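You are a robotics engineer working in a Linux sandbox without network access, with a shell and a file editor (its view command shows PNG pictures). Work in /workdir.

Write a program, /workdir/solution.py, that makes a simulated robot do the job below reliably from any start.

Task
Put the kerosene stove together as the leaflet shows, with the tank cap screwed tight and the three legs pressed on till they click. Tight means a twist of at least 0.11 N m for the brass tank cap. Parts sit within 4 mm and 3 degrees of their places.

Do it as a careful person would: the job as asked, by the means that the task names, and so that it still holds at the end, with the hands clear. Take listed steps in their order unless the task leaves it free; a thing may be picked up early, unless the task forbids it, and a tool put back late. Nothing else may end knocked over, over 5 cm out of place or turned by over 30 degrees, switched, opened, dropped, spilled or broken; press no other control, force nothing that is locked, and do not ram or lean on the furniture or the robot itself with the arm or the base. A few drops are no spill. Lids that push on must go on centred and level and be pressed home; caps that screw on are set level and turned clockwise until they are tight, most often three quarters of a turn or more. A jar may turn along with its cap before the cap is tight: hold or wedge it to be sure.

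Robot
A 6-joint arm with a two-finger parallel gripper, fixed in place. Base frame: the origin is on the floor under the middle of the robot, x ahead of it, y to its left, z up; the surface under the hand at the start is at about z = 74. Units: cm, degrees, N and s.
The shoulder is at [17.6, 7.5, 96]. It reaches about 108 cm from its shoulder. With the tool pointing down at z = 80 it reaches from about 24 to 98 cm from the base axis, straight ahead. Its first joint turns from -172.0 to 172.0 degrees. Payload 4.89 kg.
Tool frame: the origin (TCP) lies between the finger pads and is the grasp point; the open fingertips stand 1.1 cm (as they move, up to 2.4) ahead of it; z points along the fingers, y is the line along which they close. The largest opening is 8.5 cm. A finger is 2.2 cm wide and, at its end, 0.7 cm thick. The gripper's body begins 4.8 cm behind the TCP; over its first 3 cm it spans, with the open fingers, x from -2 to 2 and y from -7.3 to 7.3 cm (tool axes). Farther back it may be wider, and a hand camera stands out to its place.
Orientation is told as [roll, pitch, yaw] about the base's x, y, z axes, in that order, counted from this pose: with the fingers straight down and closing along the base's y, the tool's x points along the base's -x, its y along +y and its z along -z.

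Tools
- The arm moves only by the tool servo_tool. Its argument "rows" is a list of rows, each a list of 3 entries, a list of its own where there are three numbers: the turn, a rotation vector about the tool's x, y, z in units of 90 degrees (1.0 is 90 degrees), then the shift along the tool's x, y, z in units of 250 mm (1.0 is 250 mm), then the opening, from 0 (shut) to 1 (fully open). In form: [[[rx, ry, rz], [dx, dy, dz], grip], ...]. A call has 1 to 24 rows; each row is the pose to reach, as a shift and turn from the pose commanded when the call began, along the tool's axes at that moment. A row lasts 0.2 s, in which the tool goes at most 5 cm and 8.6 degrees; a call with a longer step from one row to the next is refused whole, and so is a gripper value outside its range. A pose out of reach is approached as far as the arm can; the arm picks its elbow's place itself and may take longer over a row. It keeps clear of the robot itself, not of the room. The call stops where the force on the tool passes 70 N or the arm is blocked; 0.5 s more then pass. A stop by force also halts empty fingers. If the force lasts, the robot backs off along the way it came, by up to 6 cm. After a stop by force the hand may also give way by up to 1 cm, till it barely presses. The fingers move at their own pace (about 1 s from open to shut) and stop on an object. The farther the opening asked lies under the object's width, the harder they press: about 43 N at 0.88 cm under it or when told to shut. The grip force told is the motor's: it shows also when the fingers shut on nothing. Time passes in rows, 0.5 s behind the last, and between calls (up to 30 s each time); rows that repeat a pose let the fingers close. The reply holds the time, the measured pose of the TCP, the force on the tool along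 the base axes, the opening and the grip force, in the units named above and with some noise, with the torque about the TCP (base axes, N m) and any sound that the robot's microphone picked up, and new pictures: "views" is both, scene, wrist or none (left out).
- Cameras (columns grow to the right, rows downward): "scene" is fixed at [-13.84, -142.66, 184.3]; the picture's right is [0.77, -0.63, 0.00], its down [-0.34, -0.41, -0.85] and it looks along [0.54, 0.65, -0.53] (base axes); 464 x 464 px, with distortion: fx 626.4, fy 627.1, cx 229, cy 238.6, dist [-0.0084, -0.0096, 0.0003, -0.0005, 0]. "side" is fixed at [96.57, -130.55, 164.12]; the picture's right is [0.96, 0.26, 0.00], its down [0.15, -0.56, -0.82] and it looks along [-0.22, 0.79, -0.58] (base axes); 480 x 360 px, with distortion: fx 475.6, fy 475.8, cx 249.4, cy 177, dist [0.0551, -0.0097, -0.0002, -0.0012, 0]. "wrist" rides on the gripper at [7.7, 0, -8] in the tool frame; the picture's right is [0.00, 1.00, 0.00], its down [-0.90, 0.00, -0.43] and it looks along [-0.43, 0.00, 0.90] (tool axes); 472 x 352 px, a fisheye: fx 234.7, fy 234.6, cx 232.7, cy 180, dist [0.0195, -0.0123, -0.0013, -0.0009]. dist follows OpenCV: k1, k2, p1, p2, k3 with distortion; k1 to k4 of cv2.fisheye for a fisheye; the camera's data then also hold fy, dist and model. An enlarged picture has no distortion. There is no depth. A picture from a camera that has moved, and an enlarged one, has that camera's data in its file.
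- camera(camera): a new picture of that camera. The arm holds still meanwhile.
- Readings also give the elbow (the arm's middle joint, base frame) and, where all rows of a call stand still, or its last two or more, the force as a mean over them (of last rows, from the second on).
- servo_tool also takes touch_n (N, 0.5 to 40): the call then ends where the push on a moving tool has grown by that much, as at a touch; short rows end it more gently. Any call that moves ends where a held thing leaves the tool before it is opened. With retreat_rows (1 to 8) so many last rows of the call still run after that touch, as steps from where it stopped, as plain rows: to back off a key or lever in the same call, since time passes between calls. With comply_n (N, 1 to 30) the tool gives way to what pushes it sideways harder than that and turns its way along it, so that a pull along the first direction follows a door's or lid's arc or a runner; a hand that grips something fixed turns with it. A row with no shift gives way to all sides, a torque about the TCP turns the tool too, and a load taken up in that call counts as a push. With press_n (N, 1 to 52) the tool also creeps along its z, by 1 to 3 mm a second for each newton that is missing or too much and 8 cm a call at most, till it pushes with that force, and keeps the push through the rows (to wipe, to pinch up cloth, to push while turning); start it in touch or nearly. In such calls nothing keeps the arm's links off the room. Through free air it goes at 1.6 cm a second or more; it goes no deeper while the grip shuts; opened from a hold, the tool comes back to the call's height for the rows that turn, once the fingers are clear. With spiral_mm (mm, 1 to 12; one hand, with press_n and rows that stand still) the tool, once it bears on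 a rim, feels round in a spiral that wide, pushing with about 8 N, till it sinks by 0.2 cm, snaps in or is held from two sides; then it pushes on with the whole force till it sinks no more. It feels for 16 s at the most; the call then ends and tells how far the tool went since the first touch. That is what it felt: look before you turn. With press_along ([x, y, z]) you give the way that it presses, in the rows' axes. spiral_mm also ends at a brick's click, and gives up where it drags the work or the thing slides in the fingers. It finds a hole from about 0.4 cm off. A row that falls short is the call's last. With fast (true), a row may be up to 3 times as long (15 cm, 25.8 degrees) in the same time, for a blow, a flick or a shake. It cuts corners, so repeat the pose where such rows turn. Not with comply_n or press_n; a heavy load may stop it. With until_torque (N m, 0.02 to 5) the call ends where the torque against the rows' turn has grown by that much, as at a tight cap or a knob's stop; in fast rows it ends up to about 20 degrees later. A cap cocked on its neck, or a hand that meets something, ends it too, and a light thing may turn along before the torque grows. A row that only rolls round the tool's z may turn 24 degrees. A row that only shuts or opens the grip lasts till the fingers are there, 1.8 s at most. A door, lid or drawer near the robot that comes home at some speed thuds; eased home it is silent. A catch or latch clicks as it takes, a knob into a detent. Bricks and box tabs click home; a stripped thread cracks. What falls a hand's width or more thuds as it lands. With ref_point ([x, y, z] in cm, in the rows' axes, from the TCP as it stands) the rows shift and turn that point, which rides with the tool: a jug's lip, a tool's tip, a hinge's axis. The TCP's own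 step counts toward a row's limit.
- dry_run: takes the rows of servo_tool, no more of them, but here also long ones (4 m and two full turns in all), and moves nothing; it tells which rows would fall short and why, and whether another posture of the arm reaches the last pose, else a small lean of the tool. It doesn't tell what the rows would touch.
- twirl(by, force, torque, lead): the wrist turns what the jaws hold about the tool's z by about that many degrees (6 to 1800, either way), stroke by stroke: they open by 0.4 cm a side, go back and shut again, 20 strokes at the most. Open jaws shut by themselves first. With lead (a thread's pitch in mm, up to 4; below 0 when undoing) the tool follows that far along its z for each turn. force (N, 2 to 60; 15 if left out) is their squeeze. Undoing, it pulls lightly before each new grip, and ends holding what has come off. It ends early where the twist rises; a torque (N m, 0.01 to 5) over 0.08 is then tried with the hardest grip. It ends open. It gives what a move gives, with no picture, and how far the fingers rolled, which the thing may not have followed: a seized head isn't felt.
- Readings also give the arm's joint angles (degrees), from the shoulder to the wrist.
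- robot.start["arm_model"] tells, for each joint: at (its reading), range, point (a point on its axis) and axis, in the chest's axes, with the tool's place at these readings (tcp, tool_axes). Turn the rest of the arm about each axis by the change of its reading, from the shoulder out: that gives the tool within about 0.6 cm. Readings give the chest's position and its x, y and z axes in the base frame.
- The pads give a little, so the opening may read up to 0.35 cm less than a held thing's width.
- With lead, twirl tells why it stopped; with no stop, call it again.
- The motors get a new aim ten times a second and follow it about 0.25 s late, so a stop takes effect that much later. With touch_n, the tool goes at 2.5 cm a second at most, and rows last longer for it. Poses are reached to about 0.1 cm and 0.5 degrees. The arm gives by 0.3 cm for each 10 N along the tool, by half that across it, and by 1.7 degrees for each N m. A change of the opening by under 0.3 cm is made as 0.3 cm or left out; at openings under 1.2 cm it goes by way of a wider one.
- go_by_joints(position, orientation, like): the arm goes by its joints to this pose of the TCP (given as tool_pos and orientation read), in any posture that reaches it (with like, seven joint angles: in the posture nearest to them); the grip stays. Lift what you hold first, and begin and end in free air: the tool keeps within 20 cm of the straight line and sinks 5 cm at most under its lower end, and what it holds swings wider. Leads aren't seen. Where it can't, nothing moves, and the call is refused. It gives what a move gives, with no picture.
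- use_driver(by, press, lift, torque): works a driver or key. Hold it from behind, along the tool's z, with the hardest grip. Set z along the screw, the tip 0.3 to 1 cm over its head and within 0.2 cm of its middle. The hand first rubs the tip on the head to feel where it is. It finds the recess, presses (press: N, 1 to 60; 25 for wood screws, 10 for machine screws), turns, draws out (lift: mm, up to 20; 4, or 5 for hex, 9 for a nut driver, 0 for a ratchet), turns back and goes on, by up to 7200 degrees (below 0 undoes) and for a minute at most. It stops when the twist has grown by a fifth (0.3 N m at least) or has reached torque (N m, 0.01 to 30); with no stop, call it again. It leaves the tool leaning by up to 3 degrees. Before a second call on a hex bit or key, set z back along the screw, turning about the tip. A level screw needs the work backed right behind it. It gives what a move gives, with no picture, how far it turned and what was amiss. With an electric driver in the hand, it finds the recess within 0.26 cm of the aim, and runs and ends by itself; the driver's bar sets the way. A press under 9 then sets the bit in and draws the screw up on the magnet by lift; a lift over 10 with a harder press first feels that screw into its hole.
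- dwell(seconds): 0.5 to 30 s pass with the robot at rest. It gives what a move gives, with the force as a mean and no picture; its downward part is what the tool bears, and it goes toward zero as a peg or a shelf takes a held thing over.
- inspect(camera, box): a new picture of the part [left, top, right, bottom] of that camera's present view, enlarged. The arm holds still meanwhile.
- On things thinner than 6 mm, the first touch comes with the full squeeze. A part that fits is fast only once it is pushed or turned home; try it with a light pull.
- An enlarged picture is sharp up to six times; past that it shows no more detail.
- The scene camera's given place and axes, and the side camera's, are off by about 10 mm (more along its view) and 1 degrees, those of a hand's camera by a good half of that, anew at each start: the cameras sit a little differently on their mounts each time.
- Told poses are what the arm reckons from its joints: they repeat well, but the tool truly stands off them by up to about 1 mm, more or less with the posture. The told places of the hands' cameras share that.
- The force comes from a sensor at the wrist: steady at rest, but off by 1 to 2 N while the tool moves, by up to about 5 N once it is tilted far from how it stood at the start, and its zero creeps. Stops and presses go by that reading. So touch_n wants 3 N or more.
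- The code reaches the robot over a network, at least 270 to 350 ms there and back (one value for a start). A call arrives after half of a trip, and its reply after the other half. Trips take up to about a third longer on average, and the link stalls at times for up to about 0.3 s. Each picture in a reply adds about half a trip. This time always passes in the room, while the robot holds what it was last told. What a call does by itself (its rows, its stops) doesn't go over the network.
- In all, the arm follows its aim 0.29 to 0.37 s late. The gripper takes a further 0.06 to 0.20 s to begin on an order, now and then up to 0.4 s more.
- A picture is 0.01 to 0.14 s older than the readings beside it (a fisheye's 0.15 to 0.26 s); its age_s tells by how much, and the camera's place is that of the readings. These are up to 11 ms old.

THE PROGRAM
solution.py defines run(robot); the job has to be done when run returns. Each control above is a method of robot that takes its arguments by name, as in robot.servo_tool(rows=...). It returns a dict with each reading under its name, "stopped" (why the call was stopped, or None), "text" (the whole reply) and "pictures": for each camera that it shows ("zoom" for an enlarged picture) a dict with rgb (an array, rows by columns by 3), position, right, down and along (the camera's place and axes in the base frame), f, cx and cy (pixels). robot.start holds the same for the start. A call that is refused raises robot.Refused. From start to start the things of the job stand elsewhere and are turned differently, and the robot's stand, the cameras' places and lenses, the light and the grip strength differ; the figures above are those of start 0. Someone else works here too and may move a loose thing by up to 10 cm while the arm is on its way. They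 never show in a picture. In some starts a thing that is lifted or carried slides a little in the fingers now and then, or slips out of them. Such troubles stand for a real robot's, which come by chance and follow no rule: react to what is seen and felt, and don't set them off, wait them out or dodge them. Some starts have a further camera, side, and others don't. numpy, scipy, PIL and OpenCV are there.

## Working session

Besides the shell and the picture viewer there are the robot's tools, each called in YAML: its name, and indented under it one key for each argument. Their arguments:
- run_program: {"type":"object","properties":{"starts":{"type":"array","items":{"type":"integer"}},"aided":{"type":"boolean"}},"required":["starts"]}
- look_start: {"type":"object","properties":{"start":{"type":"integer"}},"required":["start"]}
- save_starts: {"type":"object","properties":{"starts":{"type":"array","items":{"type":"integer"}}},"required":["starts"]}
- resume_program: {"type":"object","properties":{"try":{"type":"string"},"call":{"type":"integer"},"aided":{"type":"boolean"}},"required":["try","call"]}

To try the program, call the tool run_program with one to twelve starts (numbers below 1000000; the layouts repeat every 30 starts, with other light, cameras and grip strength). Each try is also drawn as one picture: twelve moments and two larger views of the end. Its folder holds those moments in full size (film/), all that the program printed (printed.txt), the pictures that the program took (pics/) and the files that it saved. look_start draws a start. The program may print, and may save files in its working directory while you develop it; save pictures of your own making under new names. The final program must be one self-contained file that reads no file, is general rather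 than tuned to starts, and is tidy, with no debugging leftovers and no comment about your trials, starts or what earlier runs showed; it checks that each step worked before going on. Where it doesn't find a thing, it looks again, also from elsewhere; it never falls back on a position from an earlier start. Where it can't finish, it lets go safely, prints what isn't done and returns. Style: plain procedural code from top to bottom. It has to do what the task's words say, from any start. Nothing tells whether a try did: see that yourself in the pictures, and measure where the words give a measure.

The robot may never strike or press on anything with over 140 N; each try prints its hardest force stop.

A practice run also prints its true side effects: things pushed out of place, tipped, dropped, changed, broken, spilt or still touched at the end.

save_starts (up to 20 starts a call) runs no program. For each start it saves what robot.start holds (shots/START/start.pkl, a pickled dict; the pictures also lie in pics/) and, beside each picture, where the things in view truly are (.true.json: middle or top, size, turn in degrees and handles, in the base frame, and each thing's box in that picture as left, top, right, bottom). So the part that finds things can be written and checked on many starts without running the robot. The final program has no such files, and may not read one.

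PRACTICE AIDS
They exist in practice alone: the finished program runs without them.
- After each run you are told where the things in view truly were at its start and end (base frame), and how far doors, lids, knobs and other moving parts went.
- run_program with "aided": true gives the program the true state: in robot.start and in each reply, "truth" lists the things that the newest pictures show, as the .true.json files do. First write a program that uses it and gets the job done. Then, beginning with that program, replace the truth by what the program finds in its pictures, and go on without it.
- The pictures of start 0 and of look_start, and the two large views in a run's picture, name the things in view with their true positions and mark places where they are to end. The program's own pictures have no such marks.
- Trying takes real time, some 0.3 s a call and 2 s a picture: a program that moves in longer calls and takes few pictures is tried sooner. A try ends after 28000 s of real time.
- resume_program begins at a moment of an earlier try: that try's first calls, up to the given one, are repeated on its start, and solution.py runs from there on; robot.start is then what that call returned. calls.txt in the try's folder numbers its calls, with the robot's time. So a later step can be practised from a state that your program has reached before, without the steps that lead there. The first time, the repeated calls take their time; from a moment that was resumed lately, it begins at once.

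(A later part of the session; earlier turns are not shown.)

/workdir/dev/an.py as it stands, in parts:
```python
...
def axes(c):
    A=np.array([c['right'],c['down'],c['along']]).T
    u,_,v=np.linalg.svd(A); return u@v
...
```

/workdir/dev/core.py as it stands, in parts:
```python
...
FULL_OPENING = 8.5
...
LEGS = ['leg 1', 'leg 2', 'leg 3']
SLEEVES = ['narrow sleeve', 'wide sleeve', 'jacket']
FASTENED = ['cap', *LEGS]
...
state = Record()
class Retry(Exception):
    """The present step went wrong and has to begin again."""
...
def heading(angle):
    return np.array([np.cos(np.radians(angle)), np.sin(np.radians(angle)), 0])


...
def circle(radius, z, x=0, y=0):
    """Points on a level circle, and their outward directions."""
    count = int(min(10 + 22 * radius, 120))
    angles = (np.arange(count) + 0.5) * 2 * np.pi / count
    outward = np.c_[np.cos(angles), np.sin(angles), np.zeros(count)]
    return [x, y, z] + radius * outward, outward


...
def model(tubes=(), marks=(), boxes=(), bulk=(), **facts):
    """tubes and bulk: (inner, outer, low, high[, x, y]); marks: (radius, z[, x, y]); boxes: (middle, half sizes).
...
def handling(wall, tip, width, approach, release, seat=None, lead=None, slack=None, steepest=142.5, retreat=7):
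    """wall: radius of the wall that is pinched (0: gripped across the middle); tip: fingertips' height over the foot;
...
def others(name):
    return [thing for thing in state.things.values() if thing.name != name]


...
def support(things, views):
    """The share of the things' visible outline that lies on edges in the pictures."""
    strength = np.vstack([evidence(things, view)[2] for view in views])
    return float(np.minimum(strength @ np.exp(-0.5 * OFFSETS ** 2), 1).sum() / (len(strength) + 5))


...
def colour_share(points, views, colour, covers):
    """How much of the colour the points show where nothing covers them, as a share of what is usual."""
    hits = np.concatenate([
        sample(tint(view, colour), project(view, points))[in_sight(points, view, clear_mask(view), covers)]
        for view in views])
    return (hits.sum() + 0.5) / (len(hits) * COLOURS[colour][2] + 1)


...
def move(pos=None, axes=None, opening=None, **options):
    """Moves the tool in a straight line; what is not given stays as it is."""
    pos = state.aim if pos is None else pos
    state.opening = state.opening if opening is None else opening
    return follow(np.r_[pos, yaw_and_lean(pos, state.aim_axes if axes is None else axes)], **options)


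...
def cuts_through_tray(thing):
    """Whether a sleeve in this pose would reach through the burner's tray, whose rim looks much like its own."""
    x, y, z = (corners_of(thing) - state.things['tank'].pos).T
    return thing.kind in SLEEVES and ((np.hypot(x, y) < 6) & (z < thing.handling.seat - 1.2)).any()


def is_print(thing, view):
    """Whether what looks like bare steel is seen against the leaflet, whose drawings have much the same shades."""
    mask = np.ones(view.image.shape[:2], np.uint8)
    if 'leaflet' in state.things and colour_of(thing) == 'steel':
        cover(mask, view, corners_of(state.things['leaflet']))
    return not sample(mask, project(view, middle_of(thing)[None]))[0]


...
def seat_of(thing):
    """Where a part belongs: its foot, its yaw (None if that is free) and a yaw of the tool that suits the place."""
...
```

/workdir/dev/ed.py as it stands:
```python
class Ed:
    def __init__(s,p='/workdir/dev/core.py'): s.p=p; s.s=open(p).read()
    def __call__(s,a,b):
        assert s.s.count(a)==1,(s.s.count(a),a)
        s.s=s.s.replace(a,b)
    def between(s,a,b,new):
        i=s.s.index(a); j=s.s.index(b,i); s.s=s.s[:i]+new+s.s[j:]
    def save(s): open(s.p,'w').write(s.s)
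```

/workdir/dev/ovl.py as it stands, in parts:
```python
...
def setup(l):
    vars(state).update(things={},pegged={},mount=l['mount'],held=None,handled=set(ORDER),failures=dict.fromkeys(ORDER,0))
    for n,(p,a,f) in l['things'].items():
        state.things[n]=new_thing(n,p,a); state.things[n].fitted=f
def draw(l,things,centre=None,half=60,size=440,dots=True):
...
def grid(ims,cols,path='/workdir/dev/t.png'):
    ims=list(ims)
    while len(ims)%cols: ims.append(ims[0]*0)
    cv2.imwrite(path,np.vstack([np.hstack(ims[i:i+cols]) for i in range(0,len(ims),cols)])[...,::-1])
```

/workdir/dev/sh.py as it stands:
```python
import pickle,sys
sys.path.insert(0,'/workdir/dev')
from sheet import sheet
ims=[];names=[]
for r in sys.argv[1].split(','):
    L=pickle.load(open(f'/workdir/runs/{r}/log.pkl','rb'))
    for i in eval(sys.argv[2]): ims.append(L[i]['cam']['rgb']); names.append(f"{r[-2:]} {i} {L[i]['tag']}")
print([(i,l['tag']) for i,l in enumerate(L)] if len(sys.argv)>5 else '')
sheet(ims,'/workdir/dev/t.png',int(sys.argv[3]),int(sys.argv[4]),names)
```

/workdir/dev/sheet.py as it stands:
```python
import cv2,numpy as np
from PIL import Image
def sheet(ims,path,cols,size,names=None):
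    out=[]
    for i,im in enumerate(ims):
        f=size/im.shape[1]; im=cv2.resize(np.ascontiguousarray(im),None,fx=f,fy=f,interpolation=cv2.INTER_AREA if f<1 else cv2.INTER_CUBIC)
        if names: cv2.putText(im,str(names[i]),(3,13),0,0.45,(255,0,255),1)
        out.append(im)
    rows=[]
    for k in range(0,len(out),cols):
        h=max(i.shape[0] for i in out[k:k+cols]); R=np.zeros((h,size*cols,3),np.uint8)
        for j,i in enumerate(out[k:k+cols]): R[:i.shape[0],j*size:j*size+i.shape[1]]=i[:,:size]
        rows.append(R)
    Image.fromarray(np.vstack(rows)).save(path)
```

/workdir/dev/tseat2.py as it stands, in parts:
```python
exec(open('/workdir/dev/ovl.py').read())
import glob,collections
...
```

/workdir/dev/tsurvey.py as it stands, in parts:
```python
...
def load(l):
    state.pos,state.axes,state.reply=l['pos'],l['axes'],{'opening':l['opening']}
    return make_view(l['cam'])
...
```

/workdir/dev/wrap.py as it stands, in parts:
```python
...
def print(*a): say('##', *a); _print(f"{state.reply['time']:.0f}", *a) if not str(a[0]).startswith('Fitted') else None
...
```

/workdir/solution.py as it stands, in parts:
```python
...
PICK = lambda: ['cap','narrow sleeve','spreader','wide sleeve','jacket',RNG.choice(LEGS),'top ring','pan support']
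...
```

View /workdir/runs/046_start12/film.png

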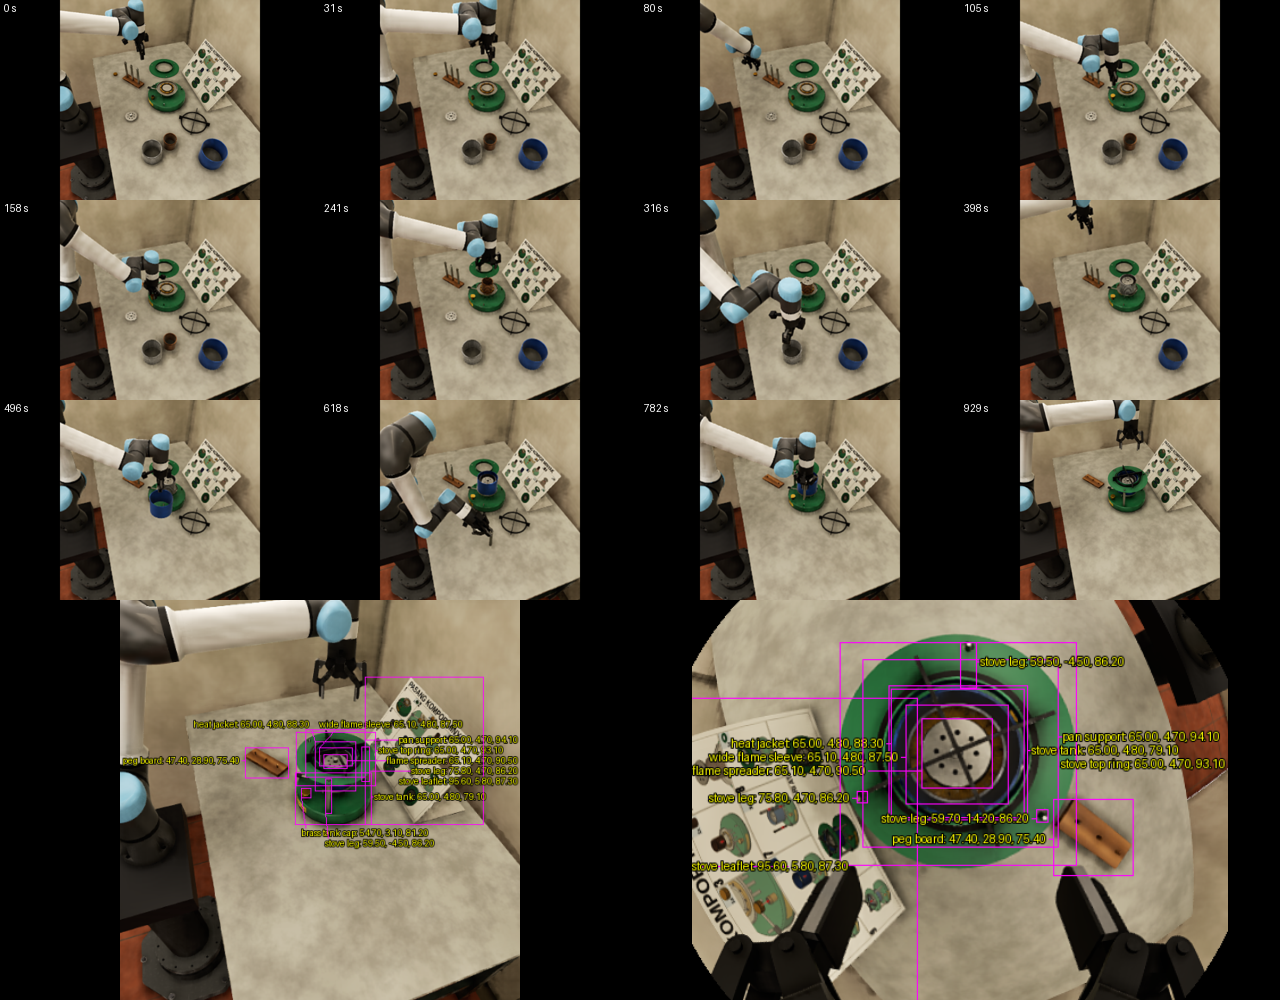

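```bash
cd /workdir/dev && cat > t3.py <<'E'
exec(open('/workdir/dev/ovl.py').read())
import glob
L=pickle.load(open('/workdir/runs/046_start12/log.pkl','rb'))
print([(i,L[i]['tag']) for i in range(44,62)])
for i in range(44,61):
    if 'examine' in L[i]['tag'] and 'examine' in L[i+1]['tag']:
        setup(L[i]); views=[load(L[i]),load(L[i+1])]
        t=state.things['wide sleeve']; t.pos,t.axes,_=L[61]['things']['wide sleeve']
        pts=t.pos+np.vstack([circle(*ring)[0] for ring in t.model.skin])@t.axes.T
        print(i,support([t],views),colour_share(pts,views,'steel',others(t.name)),cuts_through_tray(t),is_print(t,views[0]))
E
python3 t3.py; python3 sh.py 046_start12 "[51,52,59,60]" 4 330
```

```text
[(44, 'fetch lift'), (45, 'line_up line_up'), (46, 'views_of_stove look_at'), (47, 'views_of_stove look_at'), (48, 'looks_for look_at'), (49, 'looks_for look_at'), (50, 'looks_for look_at'), (51, 'examine look_at'), (52, 'examine look_at'), (53, 'looks_for survey'), (54, 'looks_for survey'), (55, 'looks_for survey'), (56, 'looks_for survey'), (57, 'looks_for survey'), (58, 'looks_for survey'), (59, 'examine look_at'), (60, 'examine look_at'), (61, 'views_of_stove look_at')]
51 0.7528056786765759 0.52233005 False False
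59 0.7523529259269173 0.554647 False False
```

View /workdir/dev/t.png

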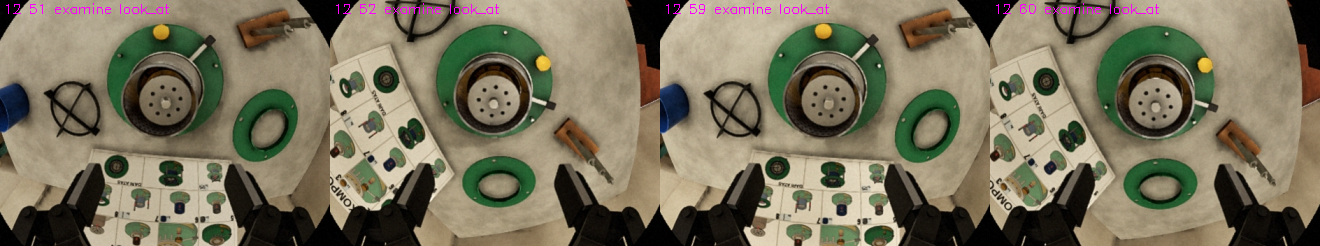

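```bash
cd /workdir/dev && python3 - <<'E'
from ed import Ed
e=Ed()
e("""(3, 1.12, 1.2), 0.8),""","""(3, 1.12, 1.2), 0.65),""")
e.save()
E
cp core.py core_final5.py
cat > inject3.py <<'E'

# ======== DROP INJECTION BESIDE THE SEAT
RNG = np.random.default_rng()
PLAN = set(PICK())
_line_up = line_up
def line_up(thing):
    if thing.name in PLAN and thing.pos[2] < seat_of(thing)[0][2] + thing.handling.lead + 1:
        PLAN.discard(thing.name); w = state.reply['opening']
        off = heading(RNG.uniform(0, 360)) * RNG.uniform(0.5, 1.0 if thing.kind in SLEEVES[1:] else 2.5)
        move(state.aim + off, step=0.5, touch_n=4); state.held = None
        print(f'INJECT {thing.name} beside seat {thing.pos - seat_of(thing)[0]}')
        move(opening=min(w + (1.6 if thing.kind == 'leg' else 0.6), FULL_OPENING), wait=3)
        raise Retry(f'the {thing.name} left the fingers')
    return _line_up(thing)
E
(cat core.py wrap.py; echo "PICK = lambda: list(RNG.choice(['cap','narrow sleeve','spreader','wide sleeve','jacket'],2,replace=False))+[RNG.choice(['top ring','pan support'])]"; cat inject3.py) > ../solution.py; python3 -c "import ast;ast.parse(open('/workdir/solution.py').read())"
```

```text
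(no output)
```

run_program:
  starts: [1,3,15,17,22,28]
  aided: true

```text
start 1: the program ran to its end; ended at 220 s after 82 calls; force stops 0; side effects: none; picture: runs/047_start1/film.png
truly, at the start (base frame, cm): stove tank middle [70.0, 0.0, 79.1], turned -90.0 degrees; narrow flame sleeve middle [54.9, -31.5, 77.3], turned -87.0 degrees; wide flame sleeve middle [50.2, -45.7, 78.1], turned 128.0 degrees; heat jacket middle [80.6, -49.4, 78.9], turned 155.0 degrees; flame spreader middle [48.6, -11.5, 75.1], turned -52.0 degrees; stove top ring middle [77.2, 31.3, 74.8], turned -76.0 degrees; pan support middle [79.0, -23.5, 75.6], turned -45.0 degrees; brass tank cap middle [55.2, 46.4, 74.7], turned 81.0 degrees; stove leg middle [52.9, 29.8, 82.6], turned -93.0 degrees; stove leg middle [52.6, 24.0, 82.6], turned -93.0 degrees; stove leg middle [52.2, 18.2, 82.6], turned -93.0 degrees
truly, at the end (base frame, cm): stove tank middle [70.0, 0.0, 79.1], turned -90.0 degrees; narrow flame sleeve middle [54.9, -31.5, 77.3], turned -87.0 degrees; wide flame sleeve middle [50.2, -45.7, 78.1], turned 128.0 degrees; heat jacket middle [80.6, -49.4, 78.9], turned 155.0 degrees; flame spreader middle [48.6, -11.5, 75.1], turned -52.0 degrees; stove top ring middle [77.2, 31.3, 74.8], turned -76.0 degrees; pan support middle [79.0, -23.5, 75.6], turned -45.0 degrees; brass tank cap middle [64.4, -3.7, 79.8], turned 87.0 degrees; stove leg middle [52.9, 29.8, 82.6], turned -93.0 degrees; stove leg middle [52.6, 24.0, 82.6], turned -93.0 degrees; stove leg middle [52.2, 18.2, 82.6], turned -93.0 degrees; peg board middle [52.6, 24.0, 75.4], turned -93.0 degrees
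106 INJECT cap beside seat [ 1.12 -0.46  3.55]
108 Again: the cap left the fingers.
199 Stopped: the cap is not to be found. Not done: cap, narrow sleeve, spreader, wide sleeve, jacket, leg 1, leg 2, leg 3, top ring, pan support
cpu 73 pics 35 leaflet gap 24.7 116 None

start 3: the program ran to its end; ended at 217 s after 79 calls; force stops 0; side effects: none; picture: runs/047_start3/film.png
truly, at the start (base frame, cm): stove tank middle [75.0, 0.0, 79.1], turned -90.0 degrees; narrow flame sleeve middle [66.5, -28.4, 77.3], turned -87.0 degrees; wide flame sleeve middle [55.4, -45.2, 78.1], turned 29.0 degrees; heat jacket middle [83.6, -47.3, 78.9], turned 173.0 degrees; flame spreader middle [47.0, -13.7, 75.1], turned 148.0 degrees; stove top ring middle [84.3, 32.1, 74.8], turned -83.0 degrees; pan support middle [83.2, -25.5, 75.6], turned 100.0 degrees; brass tank cap middle [61.2, 41.6, 74.7], turned -48.0 degrees; stove leg middle [52.0, 28.2, 82.6], turned -73.0 degrees; stove leg middle [53.7, 22.6, 82.6], turned -73.0 degrees; stove leg middle [55.4, 17.1, 82.6], turned -73.0 degrees; peg board middle [53.7, 22.6, 75.4], turned -73.0 degrees
truly, at the end (base frame, cm): stove tank middle [75.0, 0.0, 79.1], turned -90.0 degrees; narrow flame sleeve middle [66.5, -28.4, 77.3], turned -87.0 degrees; wide flame sleeve middle [55.4, -45.2, 78.1], turned 29.0 degrees; heat jacket middle [83.6, -47.3, 78.9], turned 173.0 degrees; flame spreader middle [47.0, -13.7, 75.1], turned 148.0 degrees; stove top ring middle [84.3, 32.1, 74.8], turned -83.0 degrees; pan support middle [83.2, -25.5, 75.6], turned 100.0 degrees; brass tank cap middle [69.9, -3.7, 79.8], turned -132.0 degrees; stove leg middle [52.0, 28.2, 82.6], turned -73.0 degrees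; stove leg middle [53.7, 22.6, 82.6], turned -73.0 degrees; stove leg middle [55.4, 17.1, 82.6], turned -73.0 degrees; peg board middle [53.7, 22.6, 75.4], turned -73.0 degrees
103 INJECT cap beside seat [ 1.87 -0.57  3.49]
105 Again: the cap left the fingers.
197 Stopped: the cap is not to be found. Not done: cap, narrow sleeve, spreader, wide sleeve, jacket, leg 1, leg 2, leg 3, top ring, pan support
cpu 70 pics 35 leaflet gap 25.0 112 None

start 15: the program ran to its end; ended at 790 s after 355 calls; force stops 0; side effects: none; picture: runs/047_start15/film.png
truly, at the start (base frame, cm): stove tank middle [75.0, 0.0, 79.1], turned -90.0 degrees; narrow flame sleeve middle [53.7, -39.6, 77.3], turned 52.0 degrees; wide flame sleeve middle [69.7, -44.0, 78.1], turned -102.0 degrees; heat jacket middle [91.1, -48.7, 78.9], turned 88.0 degrees; flame spreader middle [55.8, -26.7, 75.1], turned -20.0 degrees; stove top ring middle [83.0, 29.0, 74.8], turned -70.0 degrees; pan support middle [84.0, -23.5, 75.6], turned -45.0 degrees; brass tank cap middle [57.3, 13.5, 74.7], turned 127.0 degrees; stove leg middle [64.5, 33.3, 82.6], turned -90.0 degrees; stove leg middle [64.5, 27.5, 82.6], turned -90.0 degrees; stove leg middle [64.5, 21.7, 82.6], turned -90.0 degrees; peg board middle [64.5, 27.5, 75.4], turned -90.0 degrees
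truly, at the end (base frame, cm): stove tank middle [75.0, -0.9, 79.1], turned -93.0 degrees; narrow flame sleeve middle [75.1, -0.9, 86.7], turned 113.0 degrees; wide flame sleeve middle [75.1, -0.8, 87.5], turned -54.0 degrees; heat jacket middle [74.9, -0.8, 88.3], turned -152.0 degrees; flame spreader middle [75.1, -1.0, 90.5], turned 14.0 degrees; stove top ring middle [75.1, -0.9, 93.0], turned -93.0 degrees; pan support middle [75.1, -0.9, 94.1], turned -3.0 degrees; brass tank cap middle [64.7, -2.2, 81.2], turned 134.0 degrees; stove leg middle [69.2, -9.9, 86.2], turned -47.0 degrees; stove leg middle [70.1, 8.7, 86.2], turned 131.0 degrees; stove leg middle [85.8, -1.4, 86.2], turned -119.0 degrees; stove leaflet middle [104.9, 0.0, 87.3], turned -90.0 degrees; peg board middle [64.5, 27.5, 75.4], turned -90.0 degrees
223 INJECT narrow sleeve beside seat [1.24 0.71 2.53]
225 Again: the narrow sleeve left the fingers.
420 INJECT jacket beside seat [0.19 0.95 2.51]
422 Again: the jacket left the fingers.
705 INJECT pan support beside seat [-2.01 -0.82  2.52]
707 Again: the pan support left the fingers.
787 The stove is put together.
cpu 59 pics 121 leaflet gap 2.3 688 pan support

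start 17: the program ran to its end; ended at 862 s after 381 calls; force stops 0; side effects: none; picture: runs/047_start17/film.png
truly, at the start (base frame, cm): stove tank middle [70.0, 5.0, 79.1], turned -90.0 degrees; narrow flame sleeve middle [60.2, -16.0, 77.3], turned 173.0 degrees; wide flame sleeve middle [50.8, -32.1, 78.1], turned 0.0 degrees; heat jacket middle [72.5, -43.9, 78.9], turned -171.0 degrees; flame spreader middle [51.3, -3.7, 75.1], turned 178.0 degrees; stove top ring middle [75.1, 35.7, 74.8], turned -75.0 degrees; pan support middle [79.0, -18.5, 75.6], turned -45.0 degrees; brass tank cap middle [55.6, 45.9, 74.7], turned -125.0 degrees; stove leg middle [44.7, 32.8, 82.6], turned -58.0 degrees; stove leg middle [47.7, 27.8, 82.6], turned -58.0 degrees; stove leg middle [50.8, 22.9, 82.6], turned -58.0 degrees; peg board middle [47.7, 27.8, 75.4], turned -58.0 degrees
truly, at the end (base frame, cm): stove tank middle [70.0, 4.9, 79.1], turned -92.0 degrees; narrow flame sleeve middle [70.0, 4.9, 86.7], turned -155.0 degrees; wide flame sleeve middle [70.1, 4.9, 87.5], turned 60.0 degrees; heat jacket middle [70.1, 4.8, 88.3], turned -126.0 degrees; flame spreader middle [70.0, 5.0, 90.5], turned -130.0 degrees; stove top ring middle [70.1, 4.9, 93.0], turned -92.0 degrees; pan support middle [70.1, 4.9, 94.1], turned 88.0 degrees; brass tank cap middle [59.7, 3.4, 81.2], turned -152.0 degrees; stove leg middle [64.3, -4.3, 86.2], turned -29.0 degrees; stove leg middle [64.9, 14.4, 86.2], turned -74.0 degrees; stove leg middle [80.8, 4.5, 86.2], turned 36.0 degrees; stove leaflet middle [100.3, 3.6, 87.3], turned -90.0 degrees
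266 INJECT spreader beside seat [ 0.99 -0.5   3.09]
268 Again: the spreader left the fingers.
369 INJECT wide sleeve beside seat [-0.27  0.88  2.49]
371 Again: the wide sleeve left the fingers.
774 INJECT pan support beside seat [-1.66  1.16  2.43]
776 Again: the pan support left the fingers.
860 The stove is put together.
cpu 64 pics 135 leaflet gap 2.6 760 pan support

start 22: the program ran to its end; ended at 716 s after 342 calls; force stops 0; side effects: none; picture: runs/047_start22/film.png
truly, at the start (base frame, cm): stove tank middle [70.0, -5.0, 79.1], turned -90.0 degrees; narrow flame sleeve middle [45.6, -38.3, 77.3], turned -128.0 degrees; wide flame sleeve middle [65.2, -54.7, 78.1], turned -102.0 degrees; heat jacket middle [88.6, -54.2, 78.9], turned 148.0 degrees; flame spreader middle [50.4, -17.2, 75.1], turned 114.0 degrees; stove top ring middle [74.9, 27.4, 74.8], turned -73.0 degrees; pan support middle [79.0, -28.5, 75.6], turned -45.0 degrees; brass tank cap middle [49.7, 0.9, 74.7], turned 8.0 degrees; stove leg middle [53.7, 29.9, 82.6], turned -86.0 degrees; stove leg middle [54.2, 24.1, 82.6], turned -86.0 degrees; stove leg middle [54.6, 18.3, 82.6], turned -86.0 degrees; peg board middle [54.2, 24.1, 75.4], turned -86.0 degrees
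truly, at the end (base frame, cm): stove tank middle [70.0, -5.1, 79.1], turned -90.0 degrees; narrow flame sleeve middle [70.0, -5.0, 86.7], turned -67.0 degrees; wide flame sleeve middle [70.0, -5.0, 87.5], turned -40.0 degrees; heat jacket middle [69.9, -5.2, 88.3], turned -77.0 degrees; flame spreader middle [70.0, -5.1, 90.5], turned 122.0 degrees; stove top ring middle [70.1, -5.2, 93.0], turned -90.0 degrees; pan support middle [70.2, -5.1, 94.1], turned 0.0 degrees; brass tank cap middle [59.8, -6.9, 81.2], turned -11.0 degrees; stove leg middle [64.6, -14.4, 86.2], turned -40.0 degrees; stove leg middle [64.7, 4.3, 86.2], turned 139.0 degrees; stove leg middle [80.8, -5.2, 86.2], turned -111.0 degrees; stove leaflet middle [101.1, -4.9, 87.3], turned -91.0 degrees
235 INJECT spreader beside seat [-1.31 -0.58  3.15]
237 Again: the spreader left the fingers.
383 INJECT jacket beside seat [-0.38  0.81  2.54]
384 Again: the jacket left the fingers.
592 INJECT top ring beside seat [-2.46 -0.43  3.46]
594 Again: the top ring left the fingers.
714 The stove is put together.
cpu 62 pics 119 leaflet gap 3.2 681 pan support

start 28: the program ran to its end; ended at 883 s after 414 calls; force stops 0; side effects: none; picture: runs/047_start28/film.png
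truly, at the start (base frame, cm): stove tank middle [70.0, -5.0, 79.1], turned -90.0 degrees; narrow flame sleeve middle [58.7, -37.7, 77.3], turned 28.0 degrees; wide flame sleeve middle [50.0, -49.8, 78.1], turned 177.0 degrees; heat jacket middle [84.5, -57.2, 78.9], turned -60.0 degrees; flame spreader middle [39.0, -12.9, 75.1], turned 140.0 degrees; stove top ring middle [78.7, 28.3, 74.8], turned -73.0 degrees; pan support middle [79.0, -28.5, 75.6], turned -45.0 degrees; brass tank cap middle [49.2, 7.6, 74.7], turned 94.0 degrees; stove leg middle [59.5, 28.3, 82.6], turned -90.0 degrees; stove leg middle [59.5, 22.5, 82.6], turned -90.0 degrees; stove leg middle [59.5, 16.7, 82.6], turned -90.0 degrees
truly, at the end (base frame, cm): stove tank middle [70.0, -5.1, 79.1], turned -90.0 degrees; narrow flame sleeve middle [70.1, -5.0, 86.7], turned 102.0 degrees; wide flame sleeve middle [70.0, -5.1, 87.5], turned -123.0 degrees; heat jacket middle [70.0, -5.1, 88.3], turned 66.0 degrees; flame spreader middle [70.1, -5.1, 90.5], turned 150.0 degrees; stove top ring middle [70.0, -5.1, 93.0], turned -90.0 degrees; pan support middle [70.1, -5.1, 94.1], turned -179.0 degrees; brass tank cap middle [59.8, -6.9, 81.2], turned 101.0 degrees; stove leg middle [64.6, -14.4, 86.2], turned -43.0 degrees; stove leg middle [64.6, 4.3, 86.2], turned 132.0 degrees; stove leg middle [80.8, -5.1, 86.2], turned -115.0 degrees; stove leaflet middle [100.6, -9.9, 87.3], turned -90.0 degrees; peg board middle [59.5, 22.5, 75.4], turned -90.0 degrees
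211 INJECT narrow sleeve beside seat [1.76 1.79 2.47]
213 Again: the narrow sleeve left the fingers.
299 Again: the spreader is no longer where it was seen.
326 INJECT spreader beside seat [-2.45  0.44  3.03]
328 Again: the spreader left the fingers.
387 Again: the spreader left the fingers.
800 INJECT pan support beside seat [0.69 2.05 2.49]
802 Again: the pan support left the fingers.
880 The stove is put together.
cpu 72 pics 146 leaflet gap 2.7 787 pan support
```

```bash
cd /workdir/dev; for r in 047_start1 047_start3; do sed -n '/INJECT cap/,$p' ../runs/$r/trace.txt | cut -c1-220; done; python3 - <<'E'
exec(open('/workdir/dev/ovl.py').read())
ims=[]
for r in ('047_start1','047_start3'):
    L=pickle.load(open(f'/workdir/runs/{r}/log.pkl','rb'))
    print([(i,l['tag']) for i,l in enumerate(L)][15:24])
    for i in range(16,24):
        tr=[u for u in L[i]['truth'] or [] if u['name']=='brass tank cap']
        if i==19: print(tr)
    c=[64.4,-3.7,79.8] if r[-1]=='1' else [69.9,-3.7,79.8]
    for i in (18,19,20,21,22):
        setup(L[i]); ims.append(draw(L[i],[],c,60,270))
grid(ims,5)
E
```

```text
 106.2 ## INJECT cap beside seat [ 1.12 -0.46  3.55]
 108.5   move line_up p=[60.84, -2.18, 87.03] o=[-0.4, 0.5, 0.1] F=[-0.1, 0.6, -0.1] w=3.44  None
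 108.5 ## Again: the cap left the fingers.
 111.8   fit follow_stove tank+0 v[16] s=0.69 pos=[69.99  0.08 74.  ] d=[-0.01 -0.02  0.  ] tilt=0.0 yaw=0.1 err [-0.01  0.08  0.  ] true tilt 0 
 115.7   fit follow_stove tank+0 v[17] s=0.69 pos=[70.01  0.07 74.  ] d=[ 0.03 -0.01  0.  ] tilt=0.0 yaw=0.1 err [0.01 0.07 0.  ] true tilt 0 
 115.7   fit views_of_stove tank+0 v[16, 17] s=0.69 pos=[70.    0.07 74.  ] d=[-0.01  0.    0.  ] tilt=0.0 yaw=0.1 err [0.   0.07 0.  ] true tilt 0 
 115.7   fit is_in_place cap+0 v[16, 17] s=0.19 pos=[60.04 -1.05 79.9 ] d=[ 0.27  0.69 -0.95] tilt=0.9 yaw=-29.8 err [-4.36  2.66  0.85] true tilt 180 
 115.7   fit is_in_place cap+0 v[16, 17] s=0.17 pos=[59.86 -2.19 80.85] d=[ 0.1  -0.45  0.  ] tilt=0.0 yaw=-29.8 err [-4.54  1.51  1.8 ] true tilt 180 
 115.7 is_in_place ['cap', ''] -> False
 115.7 lies_on_its_seat ['cap'] -> False
 128.9 likely_poses ['cap', '', '', ''] -> [(array([65.92,  0.26, 84.24]), 108)]
 138.5 examine ['cap'] -> ('cap', array([67.05, -0.21, 84.2 ]), 107, 0.0, 'err [1.94 3.56 4.17] true tilt 180')
 138.5 best_match [''] -> None
 158.5 likely_poses ['cap', '', '', ''] -> []
 158.5 best_match [''] -> None
 198.8 likely_poses ['cap', '', '', ''] -> []
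 198.8 best_match [''] -> None
 198.8 ## Stopped: the cap is not to be found. Not done: cap, narrow sleeve, spreader, wide sleeve, jacket, leg 1, leg 2, leg 3, top ring, pan support
 102.6 ## INJECT cap beside seat [ 1.87 -0.57  3.49]
 104.6   move line_up p=[66.87, -2.41, 86.91] o=[-0.3, 0.1, -0.2] F=[0.4, 0.2, 0.0] w=3.44  None
 104.6 ## Again: the cap left the fingers.
 107.7   fit follow_stove tank+0 v[16] s=0.75 pos=[75.17  0.1  74.  ] d=[-0.05 -0.    0.  ] tilt=0.0 yaw=-0.0 err [0.17 0.1  0.  ] true tilt 0 
 111.5   fit follow_stove tank+0 v[17] s=0.73 pos=[75.16  0.07 74.  ] d=[-0.   -0.02  0.  ] tilt=0.0 yaw=0.0 err [0.16 0.07 0.  ] true tilt 0 
 111.5   fit views_of_stove tank+0 v[16, 17] s=0.74 pos=[75.16  0.08 74.  ] d=[0.   0.01 0.  ] tilt=0.0 yaw=-0.0 err [0.16 0.08 0.  ] true tilt 0 
 111.5   fit is_in_place cap+0 v[16, 17] s=0.17 pos=[64.85 -1.18 80.68] d=[-0.08  0.54 -0.17] tilt=2.6 yaw=-29.9 err [-5.02  2.51  1.63] true tilt 180 
 111.5   fit is_in_place cap+0 v[16, 17] s=0.24 pos=[65.06 -2.14 80.85] d=[ 0.14 -0.42  0.  ] tilt=0.0 yaw=-29.9 err [-4.84  1.56  1.8 ] true tilt 180 
 111.5 is_in_place ['cap', ''] -> False
 111.5 lies_on_its_seat ['cap'] -> False
 124.5 likely_poses ['cap', '', '', ''] -> [(array([71.41,  0.8 , 83.38]), 109)]
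 134.0 examine ['cap'] -> ('cap', array([71.41,  0.8 , 73.95]), 0, 0.0, 'err [ 1.51  4.5  -5.1 ] true tilt 180')
 134.0 best_match [''] -> None
 155.5 likely_poses ['cap', '', '', ''] -> []
 155.5 best_match [''] -> None
 196.6 likely_poses ['cap', '', '', ''] -> []
 196.6 best_match [''] -> None
 196.6 ## Stopped: the cap is not to be found. Not done: cap, narrow sleeve, spreader, wide sleeve, jacket, leg 1, leg 2, leg 3, top ring, pan support
[(15, 'line_up line_up'), (16, 'views_of_stove look_at'), (17, 'views_of_stove look_at'), (18, 'looks_for look_at'), (19, 'looks_for look_at'), (20, 'looks_for look_at'), (21, 'examine look_at'), (22, 'examine look_at'), (23, 'looks_for survey')]
[{'name': 'brass tank cap', 'centre': [64.4, -3.7, 79.8], 'size': [2.9, 2.9, 1.5], 'yaw': 87.0, 'tilt': 180, 'foot_top_z': [79.0, 80.5]}]
[(15, 'line_up line_up'), (16, 'views_of_stove look_at'), (17, 'views_of_stove look_at'), (18, 'looks_for look_at'), (19, 'looks_for look_at'), (20, 'looks_for look_at'), (21, 'examine look_at'), (22, 'examine look_at'), (23, 'looks_for survey')]
[{'name': 'brass tank cap', 'centre': [69.9, -3.7, 79.8], 'size': [2.9, 2.9, 1.5], 'yaw': -132.0, 'tilt': 180, 'foot_top_z': [79.0, 80.5]}]
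```

View /workdir/dev/t.png

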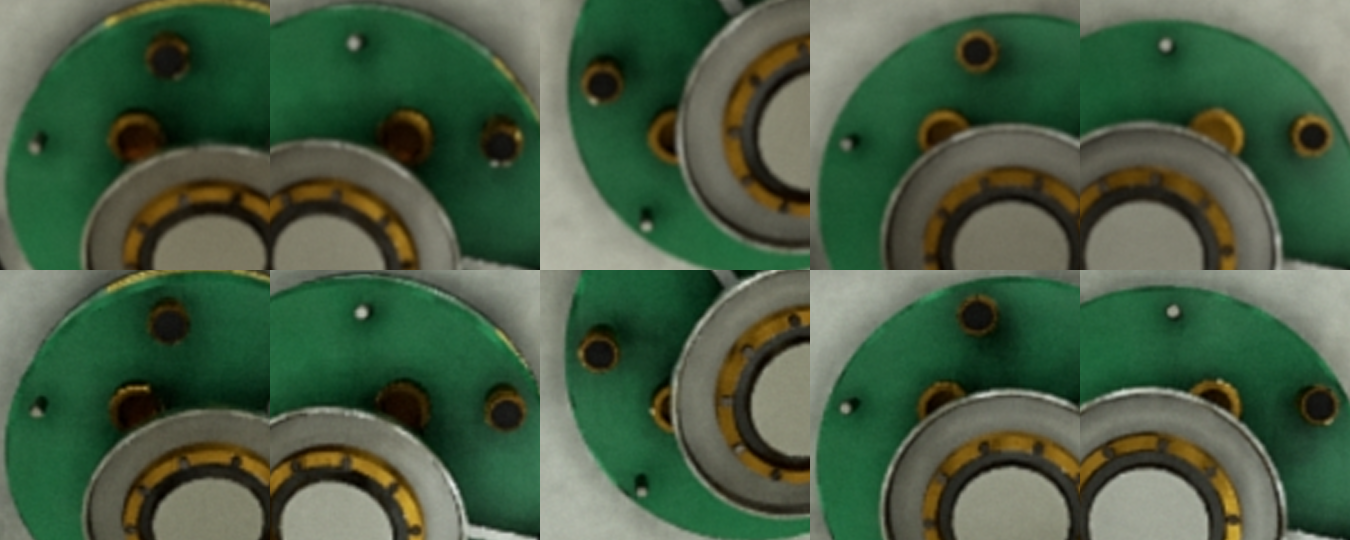

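```bash
cd /workdir && cp dev/core.py solution.py && python3 -c "import ast;ast.parse(open('solution.py').read())" && awk 'length>122' solution.py | wc -l; grep -c -E "INJECT|truth|pickle" solution.py; md5sum solution.py
```

```text
0
0
6a54b9e239102341d91fda42bf77c52d  solution.py
```

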